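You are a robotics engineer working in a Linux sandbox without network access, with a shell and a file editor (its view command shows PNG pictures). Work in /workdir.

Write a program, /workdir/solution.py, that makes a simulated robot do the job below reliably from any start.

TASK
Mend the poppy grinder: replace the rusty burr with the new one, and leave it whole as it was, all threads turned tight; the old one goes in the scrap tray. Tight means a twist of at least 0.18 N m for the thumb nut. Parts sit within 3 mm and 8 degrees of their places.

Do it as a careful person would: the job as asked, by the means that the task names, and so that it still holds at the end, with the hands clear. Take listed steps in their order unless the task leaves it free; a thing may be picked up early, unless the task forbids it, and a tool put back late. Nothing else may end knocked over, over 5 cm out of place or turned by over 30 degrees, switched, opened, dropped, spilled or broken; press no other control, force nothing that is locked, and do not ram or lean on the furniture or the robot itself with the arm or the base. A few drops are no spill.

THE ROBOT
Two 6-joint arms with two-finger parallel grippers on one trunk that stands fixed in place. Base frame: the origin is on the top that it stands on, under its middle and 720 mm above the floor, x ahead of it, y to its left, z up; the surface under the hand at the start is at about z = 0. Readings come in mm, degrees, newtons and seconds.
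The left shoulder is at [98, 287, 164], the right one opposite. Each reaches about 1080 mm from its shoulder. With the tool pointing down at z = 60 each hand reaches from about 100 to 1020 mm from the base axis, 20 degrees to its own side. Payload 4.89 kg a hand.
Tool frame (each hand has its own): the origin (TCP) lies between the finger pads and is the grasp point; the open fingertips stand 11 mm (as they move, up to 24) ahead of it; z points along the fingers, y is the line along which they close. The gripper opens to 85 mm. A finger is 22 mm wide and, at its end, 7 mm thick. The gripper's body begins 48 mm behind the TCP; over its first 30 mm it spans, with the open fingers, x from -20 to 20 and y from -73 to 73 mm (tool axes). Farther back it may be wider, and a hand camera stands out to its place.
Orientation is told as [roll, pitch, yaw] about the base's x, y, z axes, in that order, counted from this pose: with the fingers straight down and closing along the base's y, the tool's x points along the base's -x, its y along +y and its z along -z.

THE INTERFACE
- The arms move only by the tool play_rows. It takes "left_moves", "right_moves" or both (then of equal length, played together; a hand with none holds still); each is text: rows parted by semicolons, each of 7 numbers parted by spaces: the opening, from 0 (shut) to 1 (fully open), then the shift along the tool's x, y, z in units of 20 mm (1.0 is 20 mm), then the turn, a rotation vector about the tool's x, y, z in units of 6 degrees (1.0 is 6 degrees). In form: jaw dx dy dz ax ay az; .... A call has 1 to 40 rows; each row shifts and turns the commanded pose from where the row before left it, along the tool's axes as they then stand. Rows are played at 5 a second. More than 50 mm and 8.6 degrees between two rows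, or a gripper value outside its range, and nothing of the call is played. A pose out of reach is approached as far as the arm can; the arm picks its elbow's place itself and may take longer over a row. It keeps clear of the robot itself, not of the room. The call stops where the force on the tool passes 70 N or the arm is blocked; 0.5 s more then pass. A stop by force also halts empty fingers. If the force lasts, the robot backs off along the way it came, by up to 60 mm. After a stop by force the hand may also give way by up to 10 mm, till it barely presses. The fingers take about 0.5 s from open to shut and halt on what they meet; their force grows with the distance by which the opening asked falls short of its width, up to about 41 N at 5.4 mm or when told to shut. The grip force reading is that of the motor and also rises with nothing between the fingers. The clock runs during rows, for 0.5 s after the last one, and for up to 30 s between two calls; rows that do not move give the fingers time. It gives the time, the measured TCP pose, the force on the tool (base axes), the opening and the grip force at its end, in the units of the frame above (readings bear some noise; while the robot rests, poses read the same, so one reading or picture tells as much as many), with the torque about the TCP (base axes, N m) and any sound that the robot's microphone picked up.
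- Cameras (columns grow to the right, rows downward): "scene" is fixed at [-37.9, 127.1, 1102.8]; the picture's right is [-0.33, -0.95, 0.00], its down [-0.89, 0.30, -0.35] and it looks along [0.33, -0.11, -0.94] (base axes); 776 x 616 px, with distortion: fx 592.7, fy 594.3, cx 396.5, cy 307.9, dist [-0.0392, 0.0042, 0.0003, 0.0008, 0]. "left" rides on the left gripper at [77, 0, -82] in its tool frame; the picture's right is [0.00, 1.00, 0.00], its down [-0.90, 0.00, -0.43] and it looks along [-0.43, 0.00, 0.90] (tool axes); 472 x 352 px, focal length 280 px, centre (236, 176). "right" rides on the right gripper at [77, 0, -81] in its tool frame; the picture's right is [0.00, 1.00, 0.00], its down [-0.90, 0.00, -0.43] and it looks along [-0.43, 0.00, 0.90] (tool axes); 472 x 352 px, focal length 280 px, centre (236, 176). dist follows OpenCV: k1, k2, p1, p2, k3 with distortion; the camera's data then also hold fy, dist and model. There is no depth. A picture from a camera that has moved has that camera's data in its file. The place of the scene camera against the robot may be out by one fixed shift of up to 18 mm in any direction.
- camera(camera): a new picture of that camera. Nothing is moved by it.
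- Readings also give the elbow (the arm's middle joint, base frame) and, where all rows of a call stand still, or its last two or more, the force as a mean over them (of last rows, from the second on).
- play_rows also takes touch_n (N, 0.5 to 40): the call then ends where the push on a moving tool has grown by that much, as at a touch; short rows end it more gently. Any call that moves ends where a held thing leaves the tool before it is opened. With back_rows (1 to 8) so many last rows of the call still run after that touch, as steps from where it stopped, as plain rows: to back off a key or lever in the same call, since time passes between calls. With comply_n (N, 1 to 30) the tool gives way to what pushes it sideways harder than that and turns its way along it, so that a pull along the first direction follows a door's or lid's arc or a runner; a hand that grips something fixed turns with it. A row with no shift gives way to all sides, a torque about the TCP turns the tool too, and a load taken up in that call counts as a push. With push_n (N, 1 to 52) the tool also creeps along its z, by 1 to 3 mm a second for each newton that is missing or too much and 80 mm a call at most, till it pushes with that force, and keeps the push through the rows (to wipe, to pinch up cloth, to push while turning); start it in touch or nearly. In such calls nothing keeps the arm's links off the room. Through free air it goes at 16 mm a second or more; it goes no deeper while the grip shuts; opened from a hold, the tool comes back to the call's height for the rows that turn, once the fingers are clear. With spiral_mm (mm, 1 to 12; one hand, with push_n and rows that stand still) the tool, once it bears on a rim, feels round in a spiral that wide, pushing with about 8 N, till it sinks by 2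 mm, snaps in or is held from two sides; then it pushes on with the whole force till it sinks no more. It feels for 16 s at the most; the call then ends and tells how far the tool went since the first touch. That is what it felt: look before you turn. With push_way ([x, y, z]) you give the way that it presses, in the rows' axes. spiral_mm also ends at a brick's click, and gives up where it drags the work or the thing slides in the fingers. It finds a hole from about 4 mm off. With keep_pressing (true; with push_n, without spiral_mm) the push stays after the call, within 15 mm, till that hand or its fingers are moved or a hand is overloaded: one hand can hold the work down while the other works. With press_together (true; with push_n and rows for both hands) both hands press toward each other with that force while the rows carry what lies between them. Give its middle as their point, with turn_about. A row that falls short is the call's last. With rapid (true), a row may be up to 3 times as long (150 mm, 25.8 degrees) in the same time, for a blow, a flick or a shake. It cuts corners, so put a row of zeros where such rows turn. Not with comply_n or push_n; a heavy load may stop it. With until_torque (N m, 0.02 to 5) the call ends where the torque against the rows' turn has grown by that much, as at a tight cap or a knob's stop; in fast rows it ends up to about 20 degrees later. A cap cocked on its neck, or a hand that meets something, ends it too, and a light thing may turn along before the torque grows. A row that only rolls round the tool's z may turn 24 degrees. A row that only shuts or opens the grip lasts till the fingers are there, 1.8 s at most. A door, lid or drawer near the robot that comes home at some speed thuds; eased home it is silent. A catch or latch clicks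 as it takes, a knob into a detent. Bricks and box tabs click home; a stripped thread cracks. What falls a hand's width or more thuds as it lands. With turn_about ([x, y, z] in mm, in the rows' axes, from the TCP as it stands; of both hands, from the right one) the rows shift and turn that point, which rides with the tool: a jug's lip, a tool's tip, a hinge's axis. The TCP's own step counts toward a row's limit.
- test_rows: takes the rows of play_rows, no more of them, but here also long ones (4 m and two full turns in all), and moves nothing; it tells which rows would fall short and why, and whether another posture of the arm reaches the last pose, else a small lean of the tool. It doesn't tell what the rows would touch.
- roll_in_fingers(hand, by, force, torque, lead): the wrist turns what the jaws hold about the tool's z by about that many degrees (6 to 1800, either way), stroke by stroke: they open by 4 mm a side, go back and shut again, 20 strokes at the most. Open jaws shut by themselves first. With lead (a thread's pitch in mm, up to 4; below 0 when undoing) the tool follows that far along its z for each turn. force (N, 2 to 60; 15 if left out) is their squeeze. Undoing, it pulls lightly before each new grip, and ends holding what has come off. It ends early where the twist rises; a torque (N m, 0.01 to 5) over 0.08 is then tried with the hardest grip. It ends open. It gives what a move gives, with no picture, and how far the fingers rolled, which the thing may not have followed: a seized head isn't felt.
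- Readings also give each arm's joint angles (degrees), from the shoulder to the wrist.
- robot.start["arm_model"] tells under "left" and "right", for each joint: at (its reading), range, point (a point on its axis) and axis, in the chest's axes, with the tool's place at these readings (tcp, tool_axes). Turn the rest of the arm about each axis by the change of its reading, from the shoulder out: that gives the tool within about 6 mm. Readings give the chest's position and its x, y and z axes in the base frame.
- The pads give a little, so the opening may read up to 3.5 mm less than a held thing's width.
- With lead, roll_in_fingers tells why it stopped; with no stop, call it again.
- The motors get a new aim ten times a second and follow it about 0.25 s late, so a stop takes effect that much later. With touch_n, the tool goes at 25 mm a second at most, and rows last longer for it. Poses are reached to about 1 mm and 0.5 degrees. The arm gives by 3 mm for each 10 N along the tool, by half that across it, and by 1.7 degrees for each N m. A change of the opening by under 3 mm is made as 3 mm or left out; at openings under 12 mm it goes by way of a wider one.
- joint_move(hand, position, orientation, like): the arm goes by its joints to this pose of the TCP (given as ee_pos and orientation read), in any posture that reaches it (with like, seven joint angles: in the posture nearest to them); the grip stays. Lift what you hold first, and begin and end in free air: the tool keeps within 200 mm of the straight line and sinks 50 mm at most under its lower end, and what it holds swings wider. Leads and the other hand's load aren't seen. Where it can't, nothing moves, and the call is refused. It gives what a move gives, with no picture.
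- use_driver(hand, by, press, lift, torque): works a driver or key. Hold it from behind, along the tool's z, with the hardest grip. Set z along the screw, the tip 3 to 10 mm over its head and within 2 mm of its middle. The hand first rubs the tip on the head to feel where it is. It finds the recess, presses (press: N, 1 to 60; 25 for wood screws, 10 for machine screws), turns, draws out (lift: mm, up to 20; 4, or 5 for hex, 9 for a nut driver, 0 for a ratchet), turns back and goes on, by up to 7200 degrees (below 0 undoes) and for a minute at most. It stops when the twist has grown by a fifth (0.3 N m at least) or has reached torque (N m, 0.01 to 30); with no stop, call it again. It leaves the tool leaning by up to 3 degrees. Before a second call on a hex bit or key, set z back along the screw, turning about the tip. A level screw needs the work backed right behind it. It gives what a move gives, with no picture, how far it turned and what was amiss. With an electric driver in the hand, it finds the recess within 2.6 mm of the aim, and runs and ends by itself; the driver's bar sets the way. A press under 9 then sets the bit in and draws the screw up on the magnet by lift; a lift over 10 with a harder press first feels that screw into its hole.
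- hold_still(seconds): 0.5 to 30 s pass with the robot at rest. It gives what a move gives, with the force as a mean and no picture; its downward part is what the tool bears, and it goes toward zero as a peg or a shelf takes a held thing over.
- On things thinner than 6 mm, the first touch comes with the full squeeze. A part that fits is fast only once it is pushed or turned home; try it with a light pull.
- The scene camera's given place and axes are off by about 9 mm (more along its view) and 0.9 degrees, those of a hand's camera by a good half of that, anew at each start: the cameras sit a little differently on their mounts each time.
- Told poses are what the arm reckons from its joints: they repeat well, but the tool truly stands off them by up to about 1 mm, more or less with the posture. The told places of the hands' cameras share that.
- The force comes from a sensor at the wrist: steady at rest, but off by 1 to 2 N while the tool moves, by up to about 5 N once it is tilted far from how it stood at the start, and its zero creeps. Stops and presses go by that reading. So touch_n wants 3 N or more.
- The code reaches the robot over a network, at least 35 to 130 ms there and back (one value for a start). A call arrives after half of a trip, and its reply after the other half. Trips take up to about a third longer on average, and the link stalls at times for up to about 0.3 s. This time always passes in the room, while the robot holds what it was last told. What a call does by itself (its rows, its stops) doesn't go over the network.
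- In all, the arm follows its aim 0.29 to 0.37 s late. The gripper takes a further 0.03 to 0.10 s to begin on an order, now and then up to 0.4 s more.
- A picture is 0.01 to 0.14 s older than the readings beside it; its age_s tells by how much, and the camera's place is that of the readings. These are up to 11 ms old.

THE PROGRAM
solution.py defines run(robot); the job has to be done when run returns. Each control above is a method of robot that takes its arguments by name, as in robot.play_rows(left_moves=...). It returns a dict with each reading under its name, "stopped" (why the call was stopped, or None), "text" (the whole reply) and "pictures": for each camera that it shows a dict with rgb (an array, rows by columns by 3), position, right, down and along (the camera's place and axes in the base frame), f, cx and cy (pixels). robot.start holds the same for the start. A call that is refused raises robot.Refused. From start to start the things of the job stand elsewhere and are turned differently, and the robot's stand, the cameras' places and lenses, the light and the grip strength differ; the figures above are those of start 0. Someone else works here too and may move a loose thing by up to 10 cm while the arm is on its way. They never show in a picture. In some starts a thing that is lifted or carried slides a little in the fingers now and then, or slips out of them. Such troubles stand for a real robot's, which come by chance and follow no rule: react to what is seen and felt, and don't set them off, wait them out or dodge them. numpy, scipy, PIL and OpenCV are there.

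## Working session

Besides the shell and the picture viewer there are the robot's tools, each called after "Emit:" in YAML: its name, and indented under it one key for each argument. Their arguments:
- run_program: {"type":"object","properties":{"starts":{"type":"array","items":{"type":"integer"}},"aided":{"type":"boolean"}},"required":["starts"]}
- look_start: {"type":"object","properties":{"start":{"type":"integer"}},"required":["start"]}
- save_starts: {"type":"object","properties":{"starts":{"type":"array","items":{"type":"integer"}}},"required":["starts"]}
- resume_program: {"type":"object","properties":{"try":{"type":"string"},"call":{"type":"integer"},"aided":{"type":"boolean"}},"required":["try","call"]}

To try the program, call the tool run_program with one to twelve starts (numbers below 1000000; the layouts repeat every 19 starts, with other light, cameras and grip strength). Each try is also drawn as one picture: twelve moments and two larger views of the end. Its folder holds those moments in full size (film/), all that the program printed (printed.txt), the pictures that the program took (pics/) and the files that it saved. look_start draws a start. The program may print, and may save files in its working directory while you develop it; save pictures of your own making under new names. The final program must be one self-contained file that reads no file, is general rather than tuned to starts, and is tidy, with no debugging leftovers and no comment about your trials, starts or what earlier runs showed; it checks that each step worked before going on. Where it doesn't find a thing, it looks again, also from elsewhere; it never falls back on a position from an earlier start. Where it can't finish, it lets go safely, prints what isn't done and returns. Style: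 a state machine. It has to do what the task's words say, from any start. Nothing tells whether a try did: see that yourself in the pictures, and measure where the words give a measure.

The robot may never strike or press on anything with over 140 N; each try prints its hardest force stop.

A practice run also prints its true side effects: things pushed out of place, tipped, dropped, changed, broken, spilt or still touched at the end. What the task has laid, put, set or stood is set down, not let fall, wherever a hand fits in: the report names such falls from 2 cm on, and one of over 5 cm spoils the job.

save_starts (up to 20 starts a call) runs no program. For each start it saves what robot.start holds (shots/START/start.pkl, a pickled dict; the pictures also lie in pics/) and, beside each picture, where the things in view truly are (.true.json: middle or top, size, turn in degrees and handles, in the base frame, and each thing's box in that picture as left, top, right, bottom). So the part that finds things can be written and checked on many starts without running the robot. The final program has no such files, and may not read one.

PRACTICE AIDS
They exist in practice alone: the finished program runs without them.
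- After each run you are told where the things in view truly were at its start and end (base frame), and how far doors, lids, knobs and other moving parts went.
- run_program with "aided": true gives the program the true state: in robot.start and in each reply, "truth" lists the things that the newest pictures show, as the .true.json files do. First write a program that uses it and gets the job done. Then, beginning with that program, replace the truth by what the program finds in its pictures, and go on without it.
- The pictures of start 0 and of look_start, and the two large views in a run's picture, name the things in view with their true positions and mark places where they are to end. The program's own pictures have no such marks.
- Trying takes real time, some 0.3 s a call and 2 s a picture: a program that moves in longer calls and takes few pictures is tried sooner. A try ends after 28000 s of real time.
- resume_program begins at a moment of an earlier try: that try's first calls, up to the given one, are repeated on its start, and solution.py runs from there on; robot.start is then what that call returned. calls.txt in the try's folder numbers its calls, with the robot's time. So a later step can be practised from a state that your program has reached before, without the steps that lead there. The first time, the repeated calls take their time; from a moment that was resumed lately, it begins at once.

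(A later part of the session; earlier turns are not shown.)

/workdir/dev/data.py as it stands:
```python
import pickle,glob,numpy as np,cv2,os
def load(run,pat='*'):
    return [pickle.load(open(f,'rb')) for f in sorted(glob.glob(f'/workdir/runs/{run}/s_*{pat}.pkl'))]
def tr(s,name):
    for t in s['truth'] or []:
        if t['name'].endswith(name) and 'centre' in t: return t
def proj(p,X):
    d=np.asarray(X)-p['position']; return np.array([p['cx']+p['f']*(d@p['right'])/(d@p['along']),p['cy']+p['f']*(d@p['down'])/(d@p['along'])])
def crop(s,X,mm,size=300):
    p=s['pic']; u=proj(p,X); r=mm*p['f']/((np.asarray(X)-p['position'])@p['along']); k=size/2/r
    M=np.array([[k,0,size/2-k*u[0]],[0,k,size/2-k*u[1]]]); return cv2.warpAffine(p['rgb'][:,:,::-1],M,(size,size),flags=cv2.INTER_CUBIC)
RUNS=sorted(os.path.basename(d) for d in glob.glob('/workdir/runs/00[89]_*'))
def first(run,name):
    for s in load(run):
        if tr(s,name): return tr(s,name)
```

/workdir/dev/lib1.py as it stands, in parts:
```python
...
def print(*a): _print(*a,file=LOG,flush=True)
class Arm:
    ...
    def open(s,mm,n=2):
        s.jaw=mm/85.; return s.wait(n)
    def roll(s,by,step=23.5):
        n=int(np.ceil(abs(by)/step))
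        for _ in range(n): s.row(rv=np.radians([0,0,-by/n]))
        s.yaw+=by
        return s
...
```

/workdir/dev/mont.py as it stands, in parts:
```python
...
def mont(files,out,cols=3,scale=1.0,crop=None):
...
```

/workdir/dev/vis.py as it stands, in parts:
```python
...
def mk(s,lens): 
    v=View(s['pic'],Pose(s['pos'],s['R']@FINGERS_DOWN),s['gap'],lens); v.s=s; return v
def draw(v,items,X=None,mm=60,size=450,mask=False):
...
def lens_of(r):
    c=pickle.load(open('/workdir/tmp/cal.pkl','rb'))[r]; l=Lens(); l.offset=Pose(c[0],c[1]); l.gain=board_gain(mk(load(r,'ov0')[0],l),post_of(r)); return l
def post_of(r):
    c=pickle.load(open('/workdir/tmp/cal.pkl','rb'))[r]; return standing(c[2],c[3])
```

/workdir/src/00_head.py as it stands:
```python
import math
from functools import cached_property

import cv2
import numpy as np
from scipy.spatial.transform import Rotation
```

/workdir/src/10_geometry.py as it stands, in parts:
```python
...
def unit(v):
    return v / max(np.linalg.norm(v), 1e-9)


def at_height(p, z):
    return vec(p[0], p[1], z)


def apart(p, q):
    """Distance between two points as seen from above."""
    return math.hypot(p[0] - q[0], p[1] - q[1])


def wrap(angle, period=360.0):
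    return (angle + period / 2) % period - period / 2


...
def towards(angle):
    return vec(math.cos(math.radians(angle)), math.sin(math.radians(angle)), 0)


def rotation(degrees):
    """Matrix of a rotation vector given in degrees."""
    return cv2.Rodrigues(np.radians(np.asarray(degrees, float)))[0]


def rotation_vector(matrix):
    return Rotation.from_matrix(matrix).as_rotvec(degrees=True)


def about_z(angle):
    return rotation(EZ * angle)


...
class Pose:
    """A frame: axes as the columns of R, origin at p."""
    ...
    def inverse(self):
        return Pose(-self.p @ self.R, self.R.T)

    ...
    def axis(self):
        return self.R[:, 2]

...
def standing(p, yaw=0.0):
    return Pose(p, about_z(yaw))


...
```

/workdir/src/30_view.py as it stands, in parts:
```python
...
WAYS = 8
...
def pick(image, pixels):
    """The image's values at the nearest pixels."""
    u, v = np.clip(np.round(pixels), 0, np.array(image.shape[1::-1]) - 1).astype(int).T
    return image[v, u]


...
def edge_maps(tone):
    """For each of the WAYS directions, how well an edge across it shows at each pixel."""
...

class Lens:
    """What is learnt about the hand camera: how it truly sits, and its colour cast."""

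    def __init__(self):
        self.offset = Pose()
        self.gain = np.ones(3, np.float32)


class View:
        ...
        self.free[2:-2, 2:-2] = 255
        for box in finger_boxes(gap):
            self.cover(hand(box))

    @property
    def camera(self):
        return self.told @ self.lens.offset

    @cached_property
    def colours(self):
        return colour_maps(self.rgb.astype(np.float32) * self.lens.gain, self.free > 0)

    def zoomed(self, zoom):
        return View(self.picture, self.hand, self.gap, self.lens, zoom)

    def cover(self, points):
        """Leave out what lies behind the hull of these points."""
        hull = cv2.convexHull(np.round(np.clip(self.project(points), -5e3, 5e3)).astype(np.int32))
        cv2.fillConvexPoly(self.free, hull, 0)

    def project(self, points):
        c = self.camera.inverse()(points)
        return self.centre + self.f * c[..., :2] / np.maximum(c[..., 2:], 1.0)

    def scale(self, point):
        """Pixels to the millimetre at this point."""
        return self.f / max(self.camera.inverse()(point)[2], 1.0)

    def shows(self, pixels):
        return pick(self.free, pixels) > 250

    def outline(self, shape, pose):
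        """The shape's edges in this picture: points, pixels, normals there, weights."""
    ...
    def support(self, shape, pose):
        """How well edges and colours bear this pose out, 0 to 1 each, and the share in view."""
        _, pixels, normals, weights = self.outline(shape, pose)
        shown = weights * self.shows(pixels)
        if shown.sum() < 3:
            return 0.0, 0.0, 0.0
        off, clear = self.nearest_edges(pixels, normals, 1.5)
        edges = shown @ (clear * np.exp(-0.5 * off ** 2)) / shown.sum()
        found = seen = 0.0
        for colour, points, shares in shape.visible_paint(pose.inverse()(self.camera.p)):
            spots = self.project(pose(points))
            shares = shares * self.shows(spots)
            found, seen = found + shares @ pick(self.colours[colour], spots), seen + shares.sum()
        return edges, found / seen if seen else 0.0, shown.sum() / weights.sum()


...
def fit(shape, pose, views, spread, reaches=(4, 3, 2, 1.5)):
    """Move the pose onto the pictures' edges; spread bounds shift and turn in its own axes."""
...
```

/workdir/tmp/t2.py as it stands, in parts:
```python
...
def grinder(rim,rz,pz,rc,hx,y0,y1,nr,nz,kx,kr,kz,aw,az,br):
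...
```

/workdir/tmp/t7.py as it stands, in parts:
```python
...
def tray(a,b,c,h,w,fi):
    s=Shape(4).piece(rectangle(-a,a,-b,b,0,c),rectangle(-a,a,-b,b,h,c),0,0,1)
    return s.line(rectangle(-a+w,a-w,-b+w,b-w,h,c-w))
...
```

```bash
cd /workdir && cat > src/20_shapes.py <<'EOF'
# --------------------------------------------------------------------------
# Shapes: convex pieces, with the edges and colours that show on them
# --------------------------------------------------------------------------

def circle(radius, z, x=0.0, sides=28, phase=0.0):
    a = np.radians(phase + np.arange(sides) * 360.0 / sides)
    return np.c_[x + radius * np.cos(a), radius * np.sin(a), np.full(sides, z)]


def hexagon(flats, z):
    return circle(flats / math.sqrt(3), z, sides=6, phase=30)


def rectangle(x0, x1, y0, y1, z, corner=0.0):
    points = []
    for k, (x, y) in enumerate([(x1 - corner, y1 - corner), (x0 + corner, y1 - corner),
                                (x0 + corner, y0 + corner), (x1 - corner, y0 + corner)]):
        for a in np.linspace(0, 90, 6 if corner else 1):
            points.append(vec(x, y, z) + corner * towards(90 * k + a))
    return np.array(points)


class Shape:
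    """A thing's looks in its own frame; cue names a colour that it always shows."""

    def __init__(self, spacing, cue=None):
        self.spacing, self.cue = spacing, cue
        self.hulls = []
        self.solids = []
        # One row an edge point: place, direction, the two faces' normals, crease?, weight.
        self.edges = np.zeros((0, 14))
        # Name of a colour -> rows of place, normal, weight.
        self.paint = {}

    @cached_property
    def corners(self):
        return np.vstack(self.hulls)

    def _edge(self, a, b, face, other, crease, weight):
        length = np.linalg.norm(b - a)
        n = max(1, round(length / self.spacing))
        share = weight * length / n / self.spacing
        rows = [[*(a + (b - a) * (i + 0.5) / n), *unit(b - a), *face, *other, crease, share]
                for i in range(n)]
        if weight:
            self.edges = np.vstack([self.edges, rows])

    def piece(self, low, high, bottom=1.0, side=1.0, top=1.0, facets=False, creases=True,
              colour=None):
        """A convex piece between two outlines; the numbers weigh its edges."""
        n = len(low)
        walls = [unit(np.cross(low[(i + 1) % n] - low[i], high[i] - low[i])) for i in range(n)]
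        for i, wall in enumerate(walls):
            j = (i + 1) % n
            self._edge(low[i], low[j], wall, -EZ, creases, bottom)
            self._edge(high[i], high[j], wall, EZ, creases, top)
            self._edge(low[i], high[i], wall, walls[i - 1], facets, side)
            if colour and i % 2:
                self.spot(colour, (low[i] + low[j] + high[i] + high[j]) / 4, wall, 2 / n)
        normals = np.array(walls + [-EZ, EZ])
        self.solids.append((normals, np.sum(normals * np.vstack([low, low[0], high[0]]), 1)))
        self.hulls.append(np.vstack([low, high]))
        return self

    def line(self, outline, normal=EZ, weight=1.0):
        """A closed line drawn on a face, such as the mouth of a hole."""
        for a, b in zip(outline, np.roll(outline, -1, 0)):
            self._edge(a, b, normal, normal, True, weight)
        return self

    def spot(self, colour, points, normal=EZ, weight=1.0):
        points = np.atleast_2d(points)
        rows = [[*p, *normal, weight / len(points)] for p in points]
        self.paint[colour] = np.vstack([self.paint.get(colour, np.zeros((0, 7))), rows])
        return self

    def hides(self, points, eye):
        """Which of these points lie behind one of the pieces, seen from eye."""
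        hidden = np.zeros(len(points), bool)
        for normals, offsets in self.solids:
            outside = points @ normals.T - (offsets - 0.3)
            rate = (eye - points) @ normals.T
            t = -outside / np.where(np.abs(rate) < 1e-9, 1e-9, rate)
            enter = np.where(rate < 0, t, 0).max(1)
            leave = np.where(rate >= 0, t, 1).min(1)
            hidden |= leave > enter + 1e-3
        return hidden

    def visible_edges(self, eye):
        e = self.edges
        ray = eye - e[:, :3]
        first, second = np.sum(ray * e[:, 6:9], 1) > 0, np.sum(ray * e[:, 9:12], 1) > 0
        e = e[(first ^ second) | ((e[:, 12] > 0) & first & second)]
        return e[~self.hides(e[:, :3], eye)]

    def visible_paint(self, eye):
        for colour, rows in self.paint.items():
            ray = eye - rows[:, :3]
            facing = np.sum(ray * rows[:, 3:6], 1) / np.linalg.norm(ray, axis=1)
            keep = (facing > 0.25) & ~self.hides(rows[:, :3], eye)
            yield colour, rows[keep, :3], rows[keep, 6] * facing[keep]

    def resting(self, R):
        """The pose turned by R, with the middle over the origin and the lowest point at z = 0."""
        corners = self.corners @ R.T
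        return Pose(-at_height((corners.min(0) + corners.max(0)) / 2, corners[:, 2].min()), R)


EOF
cat > src/35_search.py <<'EOF'
class Scanner:
    """Slides a shape over a coarse copy of a view to find where it might be."""

    UNSEEN = 0.15

    def __init__(self, view, middle, covered=()):
        self.view = view = view.zoomed(min(1.0, 0.85 / view.scale(middle)))
        for points in covered:
            view.cover(points)
        edges = [cv2.GaussianBlur(cv2.dilate(image, np.ones((3, 3), np.uint8)), (0, 0), 0.8)
                 for image in edge_maps(view.tone)]
        self.busy = np.max(edges, 0) * (view.free > 0)
        self.layers = {colour: WAYS + k for k, colour in enumerate(view.colours)}
        self.maps = np.array(edges + [cv2.blur(image, (3, 3)) for image in view.colours.values()],
                             np.float32)
        self.maps[:, view.free == 0] = self.UNSEEN

    def scores(self, shape, pose, shifts):
        """The evidence of edges and colours for the pose, moved by each of the shifts."""
        view, camera = self.view, self.view.camera
        points, _, normals, weights = view.outline(shape, pose)
        ways = np.round(np.arctan2(normals[:, 1], normals[:, 0]) * WAYS / np.pi).astype(int) % WAYS
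        every = slice(None, None, 1 + len(points) // 70)
        edges = [(points[every], ways[every], weights[every])]
        paint = [(pose(spots), np.full(len(spots), self.layers[colour]), shares)
                 for colour, spots, shares in shape.visible_paint(pose.inverse()(camera.p))]
        _, height, width = self.maps.shape
        evidence = []
        for terms in (edges, paint):
            points, layers, weights = map(np.concatenate, zip(*terms))
            x, y, z = (camera.inverse()(points).T[:, None].astype(np.float32)
                       + (shifts @ camera.R).T[:, :, None].astype(np.float32))
            z = np.float32(view.f) / np.maximum(z, 1)
            u = np.clip(x * z + float(view.centre[0] + 0.5), 0, width - 1).astype(np.int32)
            v = np.clip(y * z + float(view.centre[1] + 0.5), 0, height - 1).astype(np.int32)
            evidence.append(self.maps[layers, v, u] @ weights / (weights.sum() + 1e-9))
        return Support(*evidence, 1.0).score

    def best(self, shape, poses, shifts, count):
        """For the count likeliest of the poses: the score and the pose at its best shift."""
        found = []
        for pose in poses:
            scores = self.scores(shape, pose, shifts)
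            found.append((scores.max(), Pose(shifts[scores.argmax()]) @ pose))
        return sorted(found, key=lambda entry: -entry[0])[:count]

    def candidates(self, shape, rests, places, count):
        """The likeliest poses of the shape, resting in one of these ways on one of the places."""
        view = self.view
        if len(places):
            span = 1 + round(np.ptp(shape.corners, axis=0).max() * view.scale(places.mean(0)))
            pixels = view.project(places + 15 * EZ)
            keep = pick(cv2.blur(self.busy, (span, span)), pixels) > 0.08
            if shape.cue:
                cue = view.colours[shape.cue] * (view.free > 0)
                keep &= pick(cv2.blur(cue.astype(np.float32), (span, span)), pixels) > 0.012
            places = places[keep]
        if not len(places):
            return []
        size = 0.3 * np.linalg.norm(view.camera.p - places.mean(0))
        cells = np.floor((places - places.min(0)) / size) @ [1, 1000, 0]
        found = []
        for cell in np.unique(cells):
            group = places[cells == cell]
            middle = group.mean(0)
            found += self.best(shape, [Pose(middle) @ rest for rest in rests], group - middle, 3)
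        return [pose for _, pose in sorted(found, key=lambda entry: -entry[0])[:count]]


def grid(middle, radius, step=2.5):
    """Points on a level grid, within the radius of the middle."""
    ticks = np.arange(-radius, radius + 0.1, step)
    x, y = (axis.ravel() for axis in np.meshgrid(ticks, ticks))
    return (np.c_[x, y, np.zeros(len(x))] + middle)[np.hypot(x, y) <= radius]


EOF
python3 - <<'EOF'
s=open('src/30_view.py').read()
s=s.replace('''class Lens:''','''class Support(NamedTuple):
    """How well a picture bears a pose out, 0 to 1 each."""

    edges: float
    colour: float
    in_view: float

    @property
    def score(self):
        return 0.6 * self.edges + 0.4 * self.colour


class Lens:''')
s=s.replace('''        """How well edges and colours bear this pose out, 0 to 1 each, and the share in view."""
''','')
s=s.replace("return 0.0, 0.0, 0.0","return Support(0.0, 0.0, 0.0)").replace("return edges, found / seen if seen else 0.0, shown.sum() / weights.sum()","return Support(edges, found / seen if seen else 0.0, shown.sum() / weights.sum())")
open('src/30_view.py','w').write(s)
s=open('src/00_head.py').read().replace('cached_property\n','cached_property\nfrom typing import NamedTuple\n'); open('src/00_head.py','w').write(s)
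EOF
cat > src/40_parts.py <<'EOF'
# --------------------------------------------------------------------------
# The things of the job. Each one's origin is the middle of its underside;
# the grinder's is under its post, with x along the crank.
# --------------------------------------------------------------------------

BOARD = (-220, 220, -80, 230)
BOARD_TOP = 12.0
PLATE = (-74.7, 74.7, -69.5, 59.5)
PLATE_TOP = 25.6
POST_TOP = 112.0
TRAY_FLOOR = 4.0


def grinder_shape():
    shape = Shape(4, "blue")
    shape.piece(rectangle(*PLATE, BOARD_TOP, 19.6), rectangle(*PLATE, PLATE_TOP, 19.6),
                creases=False)
    shape.piece(circle(34, PLATE_TOP), circle(34, 52), 0, 0, 0)
    shape.piece(circle(30, 52, sides=72), circle(52.3, 74.1, sides=72), 0, 0, 2)
    shape.piece(circle(4, 52, sides=8), circle(4, POST_TOP, sides=8), 0, 0, 0)
    return shape.spot("blue", [(x, y, PLATE_TOP) for x in (-64, 64) for y in (-58, -35, 25, 48)])


def whole_grinder_shape():
    shape = grinder_shape()
    shape.piece(circle(15.2, 77), circle(15.2, 89), 0, 0, 0)
    shape.piece(circle(16, 106), circle(16, 118), 0, 1, 3, creases=False)
    shape.line(circle(4.5, 118, sides=12), weight=2)
    shape.piece(rectangle(0, 90, -7, 7, 80), rectangle(0, 90, -7, 7, 87), 0, 0, 0)
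    shape.piece(circle(11.4, 94, 85.3), circle(11.4, 113, 85.3), 0, 0, 0)
    return shape.spot("red", circle(4, 114, 85.3, 3), weight=0.5)


def tray_shape():
    shape = Shape(4, "steel")
    shape.piece(*(rectangle(-49.5, 49.5, -42, 42, z, 11) for z in (0, 21)), 0, 0, 1)
    shape.line(rectangle(-47.5, 47.5, -40, 40, 21, 9))
    return shape.spot("steel", rectangle(-25, 25, -18, 18, 21, 12)[::2])


def ring_shape(radius, height, bore, colour):
    shape = Shape(2, colour).piece(circle(radius, 1.4), circle(radius, height), colour=colour)
    for z, normal in ((height, EZ), (1.4, -EZ)):
        shape.line(circle(bore, z, sides=14), normal)
        shape.spot(colour, circle((radius + bore) / 2, z, sides=10), normal)
    shape.hulls.append(circle(radius - 1, 0))
    return shape


def crank_shape():
    shape = Shape(2.5, "red").piece(circle(15.2, 0), circle(15.2, 12))
    for z, normal in ((12, EZ), (0, -EZ)):
        shape.line(hexagon(16.6, z), normal).spot("steel", circle(12.5, z, sides=8), normal, 0.3)
    shape.piece(*(rectangle(12, 80, -7, 7, z) for z in (3, 9.8)), 0.6, 0, 0.6, creases=False)
    knob = [circle(radius, z, 85.3, 16) for radius, z in ((11.4, 17), (11.4, 35.7), (9, 38))]
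    shape.piece(knob[0], knob[1], top=0, creases=False, colour="red")
    shape.piece(knob[1], knob[2], bottom=0, creases=False)
    shape.hulls.append(circle(8, 0, 85.3, 8))
    return shape.spot("red", circle(5, 38, 85.3, 4))


def burr_shape(colour):
    shape = Shape(2, colour).piece(circle(21.6, 3.5), circle(13.8, 25.5), top=0, colour=colour)
    shape.piece(circle(11.8, 25.5), circle(11.8, 38.3), bottom=0.5, colour=colour)
    shape.piece(hexagon(16.1, 38.3), hexagon(16.1, 49.1), bottom=0.5, facets=True)
    for z, normal in ((49.1, EZ), (3.5, -EZ)):
        shape.line(circle(4.1, z, sides=14), normal, 2).spot("hole", circle(1, z, sides=3), normal)
        shape.spot(colour or "steel", circle(6.5, z, sides=6), normal, 0.5)
    shape.hulls.append(circle(21, 0))
    return shape


class Thing:
    """Something loose. It looks the same after a turn by period; 0 means round."""

    def __init__(self, name, shape, period):
        self.name, self.shape, self.period = name, shape, period
        self.pose = None

    def turned(self, R, period):
        """Its resting poses for R, turned about the vertical in fine enough steps."""
        step = min(20.0, 900 / np.ptp(self.shape.corners, axis=0).max())
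        return [self.shape.resting(about_z(yaw) @ R) for yaw in np.arange(0, period or 1, step)]

    def upright(self):
        return self.turned(np.eye(3), self.period)

    def fallen(self):
        return []


class Part(Thing):
    """A part of the grinder.

    seat: its height on the post. grip, width: the height of the TCP over its
    origin and the opening when it is held upright, with the hand turned by
    twist against it. handle, girth: where it is taken to be set upright.
    falls: the rotation vectors to the other ways in which it can lie.
    """

    def __init__(self, name, shape, period, seat, grip, width, twist, handle, girth, falls):
        super().__init__(name, shape, period)
        self.seat, self.grip, self.width, self.twist = seat, grip, width, twist
        self.handle, self.girth, self.falls = vec(*handle), girth, falls

    def fallen(self):
        return [rest for fall in self.falls for rest in self.turned(rotation(fall), 360)]


def burr(name, colour):
    return Part(name, burr_shape(colour), 60, seat=39, grip=63, width=16, twist=30,
                handle=(0, 0, 35), girth=23.5, falls=[EY * 105])


def crank():
    return Part("crank", crank_shape(), 360, seat=77, grip=25, width=30.5, twist=180,
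                handle=(85.3, 0, 27), girth=22.5, falls=[EX * 90, EX * -90, EY * 163])


def collar():
    return Part("collar", ring_shape(12, 12.5, 4.7, "brass"), 0, seat=89, grip=25.7, width=23,
                twist=0, handle=(0, 0, 6.5), girth=23, falls=[EY * 90])


def thumb_nut():
    return Part("thumb nut", ring_shape(16, 16, 4.4, "black"), 0, seat=102, grip=24.7, width=30.7,
                twist=0, handle=(0, 0, 8), girth=30.7, falls=[EY * 90])


EOF
cat > src/45_world.py <<'EOF'
# --------------------------------------------------------------------------
# What is known of the bench, and how things are found on it
# --------------------------------------------------------------------------

FREE, HELD = 8.0, 0.02      # spreads of a fit, in mm or degrees


class Sighting(NamedTuple):
    pose: Pose
    support: Support
    score: float


def sighting(shape, pose, views, handicap=0.0):
    support = Support(*np.mean([view.support(shape, pose) for view in views], 0))
    return Sighting(pose, support, support.score - 0.3 * max(0, 0.7 - support.in_view) - handicap)


def likeliest(sightings):
    return max(sightings, key=lambda found: found.score, default=None)


def credible(found):
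    return (found is not None and found.score > 0.5 and found.support.edges > 0.4
            and found.support.in_view > 0.4)


def inside(points, extent, margin=0.0):
    x, y = points[..., 0], points[..., 1]
    x0, x1, y0, y1 = extent
    return (x > x0 + margin) & (x < x1 - margin) & (y > y0 + margin) & (y < y1 - margin)


class Bench:
    def __init__(self):
        self.lens = Lens()
        self.body, self.whole = grinder_shape(), whole_grinder_shape()
        self.grinder = None
        self.tray = Thing("scrap tray", tray_shape(), 180)
        self.old_burr, self.new_burr = burr("rusty burr", "red"), burr("new burr", None)
        self.crank, self.collar, self.nut = crank(), collar(), thumb_nut()
        self.things = [self.tray, self.old_burr, self.new_burr, self.crank, self.collar, self.nut]

    def on_board(self, points, margin=0.0):
        return inside(self.grinder.inverse()(points), BOARD, margin)

    def in_tray(self, points, margin=0.0):
        if self.tray.pose is None:
            return np.zeros(np.shape(points)[:-1], bool)
        return inside(self.tray.pose.inverse()(points), (-47, 47, -40, 40), margin)

    def ground(self, points, thing):
        """The height of what the thing would stand on at each of these points."""
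        height = np.where(self.on_board(points), BOARD_TOP, 0.0)
        if thing is not self.tray:
            height = np.where(inside(self.grinder.inverse()(points), PLATE), PLATE_TOP, height)
            height = height + TRAY_FLOOR * self.in_tray(points)
        return height

    def hulls(self, but=()):
        """The corners of each convex piece that stands on the bench."""
        placed = [(thing.shape, thing.pose) for thing in self.things
                  if thing.pose is not None and thing not in but]
        return [pose(hull) for shape, pose in placed + [(self.body, self.grinder)]
                for hull in shape.hulls]

    def spot_grinder(self, view, middle):
        rests = [standing((0, 0, 0), yaw) for yaw in range(0, 360, 8)]
        poses = Scanner(view, middle).candidates(self.whole, rests, grid(middle, 330, 3), 4)
        spread = [FREE, FREE, FREE, HELD, HELD, FREE]
        return likeliest(sighting(self.whole, fit(self.whole, pose, [view], spread), [view])
                         for pose in poses)

    def learn_colour_cast(self, view):
        """Set the gains that make the board grey."""
        points = grid(self.grinder((0, 75, BOARD_TOP)), 200, 15)
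        pixels = view.project(points[self.on_board(points, 10)])
        colour = np.median(pick(view.rgb, pixels[view.shows(pixels)]), 0)
        self.lens.gain = (colour.mean() / colour).astype(np.float32)

    def spot(self, thing, view, middle, radius):
        """The likeliest pose of a loose thing within the radius of the middle."""
        middle = at_height(middle, 0)
        others = [hull for hull in self.hulls(but=(thing, self.tray))
                  if apart(hull.mean(0), middle) > 30 or radius > 60]
        scanner = Scanner(view, middle + 25 * EZ, others)
        points = grid(middle, radius)
        points = points[self.on_board(points, -130)]
        places = points + self.ground(points, thing)[:, None] * EZ
        brink = points[self.on_board(points, -25) & ~self.on_board(points, 20)]
        tipped = [thing.shape.resting(self.grinder.R @ about_z(way) @ rotation(EY * tilt))
                  for way in range(0, 360, 90) for tilt in (22, 34) if thing.period <= 60]
        found = []
        for rests, where, handicap in ((thing.upright(), places, 0.0), (tipped, brink, 0.03),
                                       (thing.fallen(), places, 0.05)):
            for pose in scanner.candidates(thing.shape, rests, where, 6):
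                found.append(sighting(thing.shape, self.settle(thing, pose, [view]), [view], handicap))
            if found and likeliest(found).support.edges > 0.6 and likeliest(found).score > 0.72:
                break
        return likeliest(found)

    def stands_flat(self, thing, pose):
        ground = self.ground(pose(thing.shape.corners * [0.8, 0.8, 1]), thing)
        return pose.tilt < 3 and np.ptp(ground) < 1 and abs(pose.p[2] - ground[0]) < 2.5

    def settle(self, thing, pose, views):
        """Fit a loose thing; one that stands flat keeps its height and stays upright."""
        turn = FREE if thing.period else HELD
        if self.stands_flat(thing, pose):
            return fit(thing.shape, pose, views, [FREE, FREE, HELD, HELD, HELD, turn])
        return fit(thing.shape, pose, views, [3, 3, 3, 3, 3, turn])

    def spot_on_post(self, part, view, yaw):
        """The likeliest pose of a part that is threaded on the post, turned about so."""
        turns = {0: [0], 60: range(-30, 30, 12), 360: range(-40, 41, 5)}[part.period]
        droops = (0, 6) if part is self.crank else (0,)
        poses = [Pose(at_height(self.grinder.p, part.seat), about_z(yaw + turn) @ rotation(EY * droop))
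                 for turn in turns for droop in droops]
        shifts = np.arange(-1, POST_TOP + 2 - part.seat)[:, None] * EZ
        spread = [0.5, 0.5, 3, 0.7, 2 if part is self.crank else 0.7, FREE if part.period else HELD]
        return likeliest(sighting(part.shape, fit(part.shape, pose, [view], spread), [view])
                         for _, pose in Scanner(view, poses[0].p).best(part.shape, poses, shifts, 4))

    @staticmethod
    def spot_in_hand(part, view, expected):
        """The likeliest pose of a held part, which may have slid between the pads."""
        pose = view.hand @ expected
        ticks = np.arange(-12, 12.1, 1.5)
        shifts = np.array([(x, 0, z) for x in ticks for z in ticks]) @ view.hand.R.T
        starts = [pose] + [start for _, start in Scanner(view, pose.p).best(part.shape, [pose], shifts, 1)]
        spread = [2, 2, 2, 1, 1, 1 if part.period else HELD]
        return likeliest(sighting(part.shape, fit(part.shape, start, [view], spread), [view])
                         for start in starts)


EOF
sed -i 's/l.gain=board_gain(mk(load(r,.ov0.)\[0\],l),post_of(r)); return l/b=Bench(); b.grinder=post_of(r); b.lens=l; b.learn_colour_cast(mk(load(r,"ov0")[0],l)); return l/' dev/vis.py
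cat >> dev/vis.py <<'EOF'
NAMES={'thumb nut':'nut','thrust collar':'collar','poppy grinder crank':'crank','rusty burr':'old_burr','new burr':'new_burr','scrap tray':'tray'}
def true_pose(t):
    c=np.array(t['centre']); z=t['foot_top_z'][0]
    if 'crank' in t['name']: c=c-41.3*towards(t['yaw'])
    return standing(at_height(c,z),t['yaw'])
def bench_of(r):
    b=Bench(); b.grinder=post_of(r); b.lens=lens_of(r); return b
def know(b,s):
    for t in s['truth']:
        if t['name'] in NAMES and 'centre' in t: getattr(b,NAMES[t['name']]).pose=true_pose(t)
EOF
cat > tmp/t11.py <<'EOF'
exec(open('/workdir/dev/vis.py').read())
import time,collections
S=collections.defaultdict(list)
for r in RUNS:
    b=bench_of(r)
    for s in load(r):
        know(b,s); n=s['name'][3:]
        want={'ov0':['new burr','scrap tray'],'put_nut':['thumb nut'],'see_nut':['thumb nut'],'put_collar':['thrust collar'],'see_collar':['thrust collar'],'put_crank':['poppy grinder crank'],'see_crank':['poppy grinder crank'],'new':['new burr'],'new_t':['new burr'],'put_burr':['rusty burr'],'tray':['scrap tray']}.get(n,[])
        for w in want:
            t=tr(s,w)
            if not t: continue
            th=getattr(b,NAMES[w]); v=mk(s,b.lens); t0=time.time()
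            f=b.spot(th,v,*((b.grinder([0,75,0]),380) if n=='ov0' else (np.array(t['centre'])+[8,-6,0],45)))
            dt=time.time()-t0; P=true_pose(t)
            if f is None: print(r,s['name'],w,'NONE'); continue
            d=apart(f.pose.p,P.p) if t['tilt']<3 else apart(f.pose([0,0,24.5]),t['centre']); dy=wrap(f.pose.yaw-P.yaw,th.period) if th.period and t['tilt']<3 else 0
            S[w+' '+n+(' T' if t['tilt']>3 else '')].append([d,abs(dy),abs(f.pose.tilt-t['tilt']),f.score,*f.support,dt])
            if d>3 or abs(dy)>5 or not credible(f) or abs(f.pose.tilt-t['tilt'])>4: print(r,s['name'],w,np.round(S[w+' '+n+(' T' if t['tilt']>3 else '')][-1],2),f.pose.p.round(1))
for k,x in sorted(S.items()):
    x=np.array(x); print('%-30s n%3d d %.1f/%.1f yaw %.1f/%.1f tilt %.1f score %.2f/%.2f e %.2f/%.2f c %.2f/%.2f view %.2f t %.1f/%.1f'%(k,len(x),np.median(x[:,0]),x[:,0].max(),np.median(x[:,1]),x[:,1].max(),x[:,2].max(),np.median(x[:,3]),x[:,3].min(),np.median(x[:,4]),x[:,4].min(),np.median(x[:,5]),x[:,5].min(),x[:,6].min(),np.median(x[:,7]),x[:,7].max()))
EOF
python3 tmp/t11.py
```

```text
008_start1 00_ov0 new burr [ 2.05 10.02  0.    0.82  0.69  1.    1.    0.53] [257.2 -13.9  12. ]
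008_start1 21_tray scrap tray [3.9  0.79 0.   0.58 0.56 0.6  0.91 0.13] [491.4 231.6  12. ]
008_start14 00_ov0 scrap tray [6.98 0.56 2.69 0.86 0.77 1.   1.   0.61] [ 2.822e+02  2.522e+02 -1.000e-01]
008_start14 20_tray scrap tray [2.54 0.89 5.9  0.7  0.63 0.8  1.   0.14] [274.7 250.    1.2]
008_start14 21_tray scrap tray [4.58 0.3  1.66 0.57 0.66 0.44 0.95 0.13] [277.9 253.5  -1.5]
009_start10 21_tray scrap tray [3.89 0.08 0.   0.58 0.58 0.57 0.91 0.13] [459.1 311.   12. ]
009_start15 00_ov0 new burr [0.65 7.27 0.   0.8  0.67 1.   1.   0.53] [284.4 187.1  12. ]
009_start6 33_see_crank poppy grinder crank [15.61  0.02  0.    0.62  0.73  0.45  0.87  0.87] [272.9  26.9  12. ]
009_start7 26_new new burr [1.32 5.64 0.   0.67 0.46 0.99 1.   0.24] [205.  -34.7  12. ]
009_start8 00_ov0 new burr [1.14 5.65 1.16 0.82 0.69 1.   1.   0.61] [255.  253.4  12.2]
009_start9 00_ov0 new burr [0.21 6.18 0.   0.81 0.68 1.   1.   0.59] [300.8 231.1  12. ]
009_start9 21_tray scrap tray [3.37 2.77 0.   0.53 0.55 0.51 0.92 0.13] [379.7 234.4  12. ]
new burr new                   n 56 d 0.5/1.8 yaw 1.2/5.6 tilt 0.7 score 0.77/0.65 e 0.64/0.46 c 1.00/0.67 view 1.00 t 0.1/0.3
new burr new T                 n  9 d 0.5/1.2 yaw 0.0/0.0 tilt 2.4 score 0.73/0.65 e 0.63/0.53 c 1.00/0.67 view 1.00 t 0.2/0.3
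new burr new_t T               n  3 d 0.9/1.8 yaw 0.0/0.0 tilt 4.0 score 0.66/0.62 e 0.63/0.63 c 0.78/0.67 view 1.00 t 0.3/0.3
new burr ov0                   n 13 d 0.7/2.0 yaw 2.6/10.0 tilt 1.3 score 0.81/0.75 e 0.68/0.58 c 1.00/1.00 view 1.00 t 0.6/2.5
new burr ov0 T                 n  3 d 0.6/0.7 yaw 0.0/0.0 tilt 2.2 score 0.62/0.62 e 0.58/0.57 c 0.78/0.71 view 1.00 t 2.5/2.5
poppy grinder crank put_crank  n 16 d 0.7/1.6 yaw 0.3/0.8 tilt 0.0 score 0.83/0.78 e 0.77/0.70 c 0.92/0.85 view 0.95 t 0.3/0.3
poppy grinder crank see_crank  n 14 d 0.7/15.6 yaw 0.3/0.8 tilt 0.0 score 0.84/0.62 e 0.77/0.73 c 0.95/0.45 view 0.87 t 0.3/0.9
rusty burr put_burr            n 16 d 0.5/1.6 yaw 0.5/2.4 tilt 0.1 score 0.79/0.76 e 0.65/0.60 c 1.00/1.00 view 1.00 t 0.1/0.2
scrap tray ov0                 n  7 d 2.2/7.0 yaw 0.4/0.8 tilt 2.7 score 0.87/0.86 e 0.79/0.77 c 1.00/0.97 view 1.00 t 0.7/0.9
scrap tray tray                n 32 d 0.7/4.6 yaw 0.4/2.8 tilt 5.9 score 0.73/0.53 e 0.80/0.55 c 0.74/0.32 view 0.84 t 0.1/0.2
thrust collar put_collar       n 16 d 0.5/1.3 yaw 0.0/0.0 tilt 0.0 score 0.83/0.70 e 0.73/0.68 c 1.00/0.74 view 1.00 t 0.0/0.1
thrust collar see_collar       n 13 d 0.5/1.6 yaw 0.0/0.0 tilt 0.0 score 0.88/0.81 e 0.80/0.69 c 1.00/1.00 view 1.00 t 0.0/0.0
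thumb nut put_nut              n 16 d 0.6/1.1 yaw 0.0/0.0 tilt 0.0 score 0.77/0.57 e 0.66/0.59 c 0.98/0.42 view 1.00 t 0.0/0.1
thumb nut see_nut              n 13 d 0.6/1.6 yaw 0.0/0.0 tilt 0.0 score 0.77/0.61 e 0.65/0.60 c 0.97/0.52 view 1.00 t 0.1/0.1
```

```bash
cd /workdir && cat > tmp/t12.py <<'EOF'
exec(open('/workdir/dev/vis.py').read())
import time,collections
S=collections.defaultdict(list); ims=[]
for r in RUNS:
    b=bench_of(r)
    for s in load(r):
        n=s['name'][3:]; k=int(s['name'][:2])
        w={'hold_nut':'thumb nut','hold_collar':'thrust collar','hold_crank':'poppy grinder crank','hold_burr':'rusty burr' if k<24 else 'new burr'}.get(n)
        if w:
            t=tr(s,w)
            if not t or s['gap']<5: continue
            th=getattr(b,NAMES[w]); v=mk(s,b.lens)
            exp=standing((0,0,-th.grip),0 if th is b.crank else 30)
            f=b.spot_in_hand(th,v,exp); P=true_pose(t); e=(f.pose.p-P.p)@v.hand.R; ih=v.hand.inverse()@f.pose; it=v.hand.inverse()@P
            row=[*e,rotation_vector(ih.R@exp.R.T)[1],wrap(f.pose.yaw-P.yaw,th.period) if th.period else 0,f.score,*f.support]; S[w].append(row)
            if abs(e).max()>1.7 or not credible(f) or abs(it.p[2]+th.grip)>2.5: 
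                print(r,s['name'],np.round(row,2),'true in hand',it.p.round(1),t['tilt']); ims.append(draw(v,[(th.shape,f.pose)],f.pose([0,0,th.grip-20]),35,300))
for k,x in S.items():
    x=np.array(x); print(k,len(x),'\n mean',x.mean(0).round(2),'\n sd  ',x.std(0).round(2),'\n min ',x.min(0).round(2))
mont(ims[:24],'tmp/m.png',6,1)
EOF
python3 tmp/t12.py | cut -c1-150 | tail -60
```

```text
009_start4 07_hold_nut [ 3.38 -0.06 -3.74 -1.19  0.    0.65  0.51  0.87  0.71] true in hand [  1.    0.2 -23.8] 0
009_start4 08_hold_nut [ 1.67  0.54 -1.73 -0.45  0.    0.6   0.53  0.72  0.68] true in hand [  0.6  -0.6 -23.6] 0
009_start4 15_hold_crank [-8.81  0.02 -2.06 -0.36  0.26  0.34  0.3   0.39  0.86] true in hand [  0.4   0.1 -34.5] 6
009_start4 16_hold_crank [-1.36 -0.23  9.71  1.93 -0.22  0.4   0.66  0.04  0.65] true in hand [  1.3   0.4 -35. ] 6
009_start6 07_hold_nut [  0.54  -0.18 -13.17   0.22   0.     0.37   0.36   0.39   0.79] true in hand [ -0.    0.1 -24. ] 0
009_start6 08_hold_nut [ 3.44 -0.44 -2.7  -0.93  0.    0.58  0.53  0.65  0.71] true in hand [ -0.2   0.3 -24.6] 0
009_start6 12_hold_collar [-0.38 -0.42  2.29  0.02  0.    0.79  0.65  1.    0.73] true in hand [ -1.3   0.1 -26.1] 6
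009_start6 15_hold_crank [-0.66 -1.12  9.38  1.31  0.61  0.33  0.55  0.05  0.63] true in hand [  2.3   0.8 -33.8] 6
009_start6 16_hold_crank [-0.6  -0.15  9.85  1.11  0.3   0.37  0.61  0.07  0.62] true in hand [  1.7  -0.  -34.1] 6
009_start6 19_hold_burr [ 0.34 -0.49 -1.43  0.63 -0.04  0.75  0.59  0.99  0.7 ] true in hand [  0.6   0.3 -67.7] 0
009_start6 22_hold_burr [ 0.85 -0.36 -0.95  0.17  0.04  0.72  0.56  0.95  0.7 ] true in hand [  0.2   0.5 -68.5] 0
009_start7 07_hold_nut [ 3.58  0.38 -3.01 -0.56  0.    0.44  0.49  0.36  0.7 ] true in hand [ -0.6   0.2 -24.2] 0
009_start7 08_hold_nut [ 4.47  0.57 -3.87 -0.17  0.    0.64  0.52  0.82  0.7 ] true in hand [ -1.1  -0.2 -23.7] 0
009_start7 15_hold_crank [-8.02 -1.03 -1.98  0.19  0.3   0.35  0.24  0.51  0.84] true in hand [  2.3   0.5 -34.3] 6
009_start7 16_hold_crank [-2.320e+00  4.000e-02  1.061e+01  6.700e-01 -2.800e-01  3.400e-01
  5.700e-01  1.000e-02  6.700e-01] true in hand [  2.8   0.2 -34.9] 6
009_start7 29_hold_burr [ 3.82 -0.34 -4.14 -0.48  0.05  0.61  0.6   0.67  0.66] true in hand [ -0.3  -0.2 -63.5] 0
009_start7 34_hold_crank [-0.36 -0.27  0.46  0.27  0.42  0.44  0.7   0.09  0.66] true in hand [ -0.8   0.4 -25. ] 0
009_start7 35_hold_crank [-0.28 -0.04  0.27  0.82 -0.5   0.4   0.62  0.1   0.65] true in hand [ -0.8  -0.1 -25.9] 0
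009_start7 40_hold_collar [ 1.89  0.87 -0.83 -0.04  0.    0.77  0.64  0.98  0.68] true in hand [ -0.9  -0.9 -26. ] 0
009_start7 44_hold_nut [ 2.34  0.69 -2.59 -0.39  0.    0.51  0.56  0.43  0.73] true in hand [  0.   -0.8 -24.3] 0
009_start7 45_hold_nut [ 2.84 -0.33 -2.88 -0.78  0.    0.49  0.5   0.49  0.73] true in hand [ -0.4   0.4 -24.1] 0
009_start8 07_hold_nut [ 3.11  0.39 -3.88 -0.74  0.    0.68  0.59  0.83  0.68] true in hand [ -0.7  -0.3 -24.1] 0
009_start8 08_hold_nut [ 3.02  0.49 -3.09 -0.17  0.    0.65  0.52  0.85  0.7 ] true in hand [ -0.5  -0.1 -24.7] 0
009_start8 12_hold_collar [-0.7  -0.19  1.72 -0.44  0.    0.78  0.64  1.    0.73] true in hand [ -0.4   0.1 -25.2] 4
009_start8 15_hold_crank [-0.31 -0.34  8.35  2.47 -0.77  0.42  0.59  0.18  0.66] true in hand [  1.7   0.1 -35.2] 6
009_start8 16_hold_crank [-1.19 -0.11  9.98  1.75 -0.15  0.47  0.62  0.28  0.65] true in hand [  1.    0.1 -35.2] 6
009_start8 34_hold_crank [-0.85 -0.29 -0.12  0.08  0.25  0.45  0.74  0.06  0.62] true in hand [ -0.6   0.5 -24.5] 0
009_start8 35_hold_crank [-0.12 -0.16 -0.41  0.48 -0.85  0.42  0.65  0.12  0.63] true in hand [ -1.3   0.2 -24.7] 0
009_start9 08_hold_nut [ 3.21 -0.06 -2.64 -1.16  0.    0.69  0.52  0.95  0.69] true in hand [ -0.2   0.1 -24.6] 0
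009_start9 11_hold_collar [-0.13  0.29  2.21  0.19  0.    0.81  0.69  1.    0.71] true in hand [ -1.1  -0.1 -25.7] 5
009_start9 12_hold_collar [-0.23  0.48  1.8   0.18  0.    0.79  0.65  1.    0.7 ] true in hand [ -1.1  -0.2 -25.1] 5
009_start9 15_hold_crank [-0.7   0.36  8.96  2.56 -0.18  0.39  0.65  0.06  0.62] true in hand [  2.8  -0.6 -34.4] 6
009_start9 16_hold_crank [-1.16  0.04  9.7   2.34  0.02  0.49  0.74  0.17  0.62] true in hand [  2.8  -0.4 -34.7] 6
009_start9 22_hold_burr [ 0.05 -0.11 -0.46  0.32 -0.03  0.75  0.58  0.99  0.71] true in hand [  0.4   0.4 -67.6] 0
009_start9 30_hold_burr [-0.58  0.56  1.24 -0.31  0.11  0.66  0.65  0.67  0.69] true in hand [ -0.   -0.4 -67.9] 0
009_start9 34_hold_crank [-0.58  0.5   0.23  0.07  0.01  0.49  0.81  0.07  0.61] true in hand [  0.4  -0.5 -25.5] 0
009_start9 35_hold_crank [-0.21  0.47  0.93  0.29 -0.45  0.44  0.69  0.12  0.62] true in hand [  0.3  -0.3 -26.4] 0
009_start9 44_hold_nut [-0.92 -0.12  0.75 -0.17  0.    0.42  0.56  0.22  0.72] true in hand [ -0.1   0.1 -24.3] 0
009_start9 45_hold_nut [-2.49  0.09 -7.93 -0.12  0.    0.39  0.35  0.46  0.79] true in hand [  0.1  -0.1 -24.1] 1
thumb nut 58 
 mean [ 1.85  0.03 -2.6  -0.52  0.    0.58  0.52  0.68  0.71] 
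 sd   [1.55 0.45 3.14 0.45 0.   0.11 0.06 0.27 0.03] 
 min  [ -2.49  -0.71 -13.92  -1.3    0.     0.34   0.31   0.1    0.66]
thrust collar 58 
 mean [-0.06  0.08  0.8   0.02  0.    0.81  0.68  0.99  0.71] 
 sd   [0.69 0.36 0.91 0.33 0.   0.03 0.05 0.01 0.03] 
 min  [-1.6  -0.8  -0.88 -1.52  0.    0.73  0.55  0.97  0.66]
poppy grinder crank 58 
 mean [-0.77  0.07  4.09  0.97 -0.3   0.43  0.65  0.13  0.66] 
 sd   [1.83 0.52 4.38 0.95 0.49 0.05 0.12 0.13 0.06] 
 min  [-8.81 -1.12 -2.06 -0.47 -1.5   0.33  0.24  0.    0.6 ]
rusty burr 32 
 mean [-0.14  0.14 -0.32  0.44  0.03  0.71  0.56  0.96  0.67] 
 sd   [0.52 0.5  0.55 0.32 0.14 0.03 0.02 0.05 0.02] 
 min  [-1.2  -0.74 -1.43 -0.06 -0.28  0.65  0.51  0.79  0.65]
new burr 28 
 mean [-0.24  0.33  0.61 -0.03  0.08  0.65  0.64  0.7   0.66] 
 sd   [0.99 0.66 1.25 0.36 0.34 0.02 0.03 0.02 0.01] 
 min  [-2.08 -1.01 -4.14 -0.66 -0.89  0.6   0.58  0.67  0.64]
```

View /workdir/tmp/m.png

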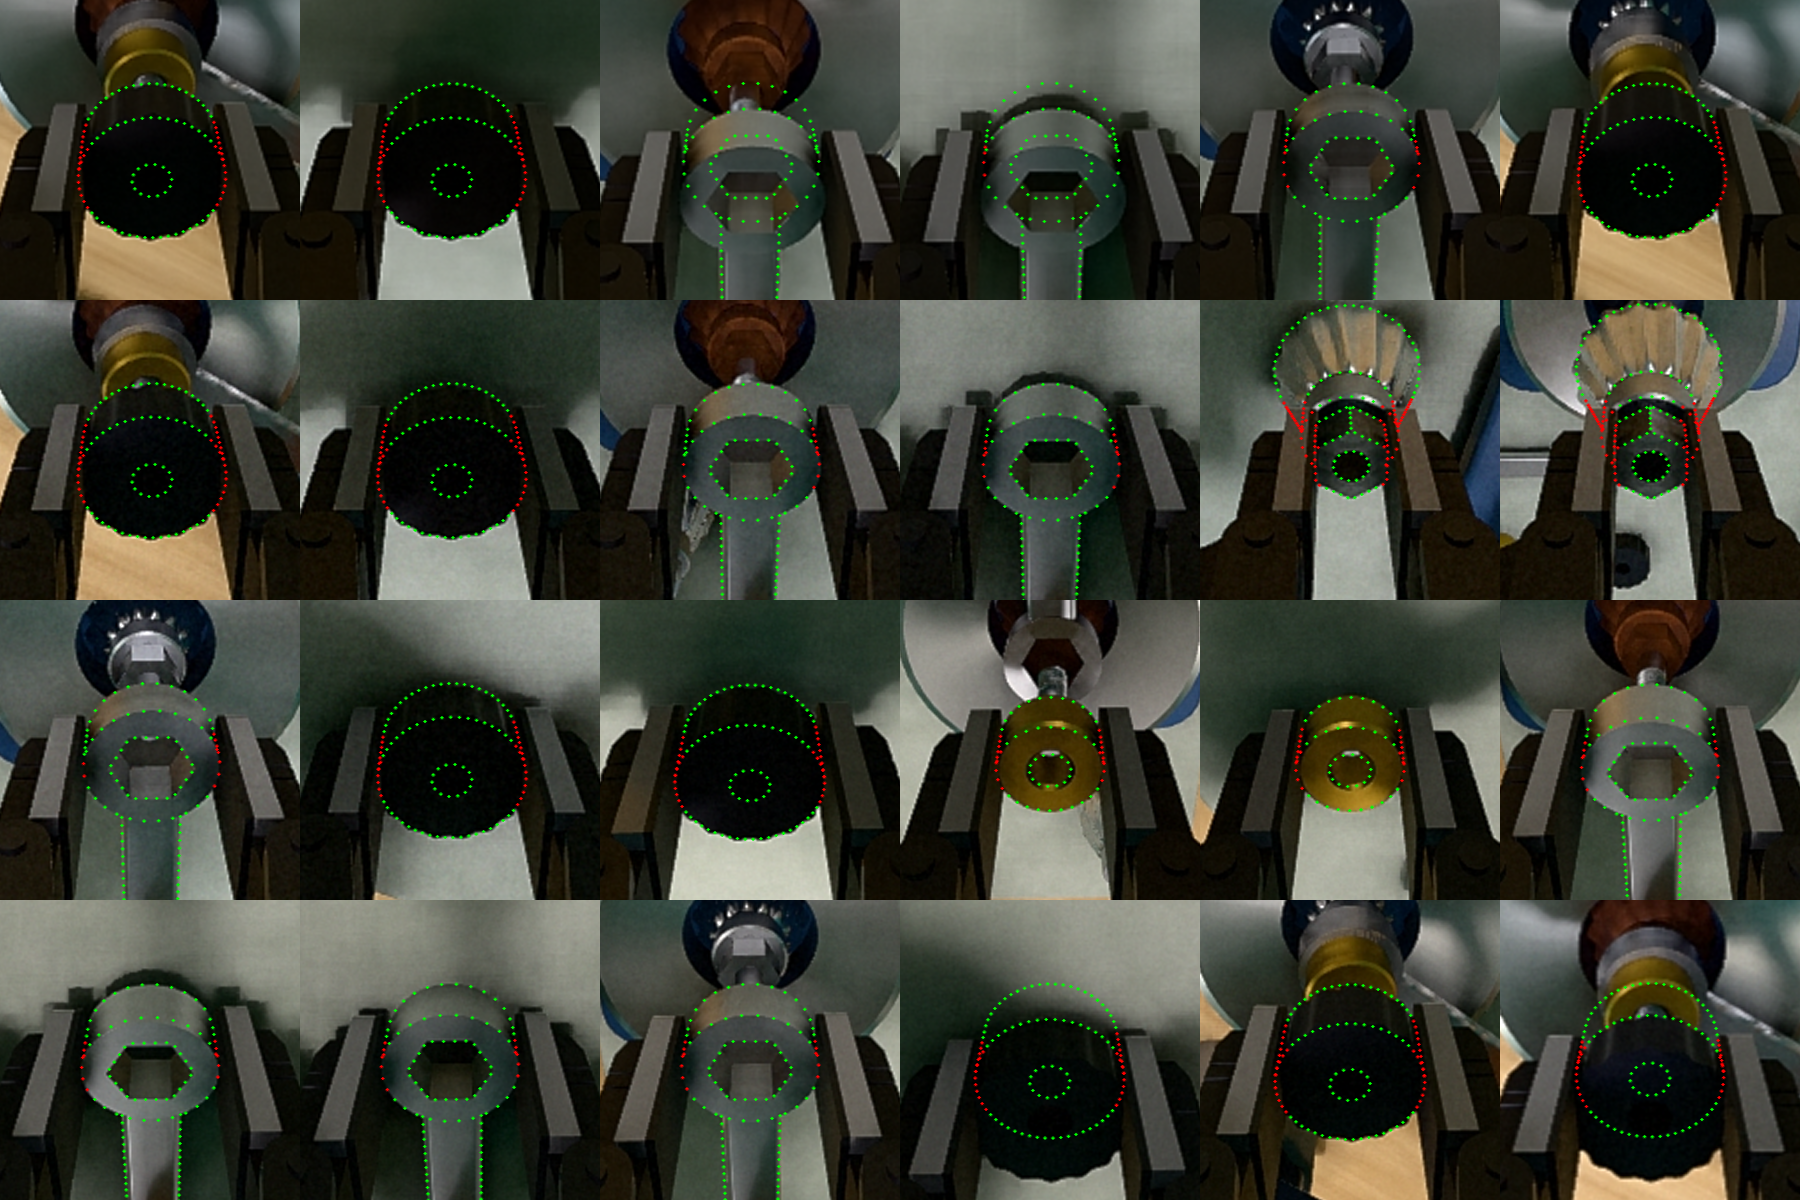

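```bash
cd /workdir && ls runs/005_start5 runs/005_start5/pics | tr '\n' ' ' | cut -c1-1500; cat > tmp/t13.py <<'EOF'
exec(open('/workdir/dev/vis.py').read())
ims=[]
for s in load('005_start5'):
    t=tr(s,'nut')
    if not t: continue
    p=s['pic']; d=unit(np.array(t['centre'])-p['position'])
    if d[2]>-.72:
        im=crop(s,t['centre'],30,300); cv2.putText(im,s['name'],(4,16),0,.5,(0,0,255),1); ims.append(np.clip(255*(im/255.)**.6,0,255).astype(np.uint8))
print(len(ims)); mont(ims[:12],'tmp/m.png',6,1)
EOF
python3 tmp/t13.py
```

```text
runs/005_start5: a0.png a1.png a2.png a4.png b0.png b1.png b2.png b3.png b4.png b5.png c0.png c1.png c2.png c4.png c5.png c6_106.png c6_112.png c6_125.png c6_150.png c7.png c8.png c9.png calls.txt d0.png d1.png film film.png pics printed.txt shots.pkl solution.py  runs/005_start5/pics: 000_left.json 000_left.png 000_right.json 000_right.png 000_scene.json 000_scene.png 023_left.json 023_left.png 026_left.json 026_left.png 028_right.json 028_right.png 032_right.json 032_right.png 034_right.json 034_right.png 035_left.json 035_left.png 039_left.json 039_left.png 040_right.json 040_right.png 043_left.json 043_left.png 048_right.json 048_right.png 050_right.json 050_right.png 051_left.json 051_left.png 054_right.json 054_right.png 057_left.json 057_left.png 058_right.json 058_right.png 061_left.json 061_left.png 063_left.json 063_left.png 065_left.json 065_left.png 067_left.json 067_left.png 068_right.json 068_right.png 072_right.json 072_right.png 074_right.json 074_right.png 077_right.json 077_right.png 078_left.json 078_left.png 
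0Traceback (most recent call last):
  File "/workdir/tmp/t13.py", line 9, in <module>
    print(len(ims)); mont(ims[:12],'tmp/m.png',6,1)
                     ~~~~^^^^^^^^^^^^^^^^^^^^^^^^^^
  File "/workdir/dev/mont.py", line 10, in mont
    h=max(i.shape[0] for i in ims); w=max(i.shape[1] for i in ims)
ValueError: max() iterable argument is empty
```

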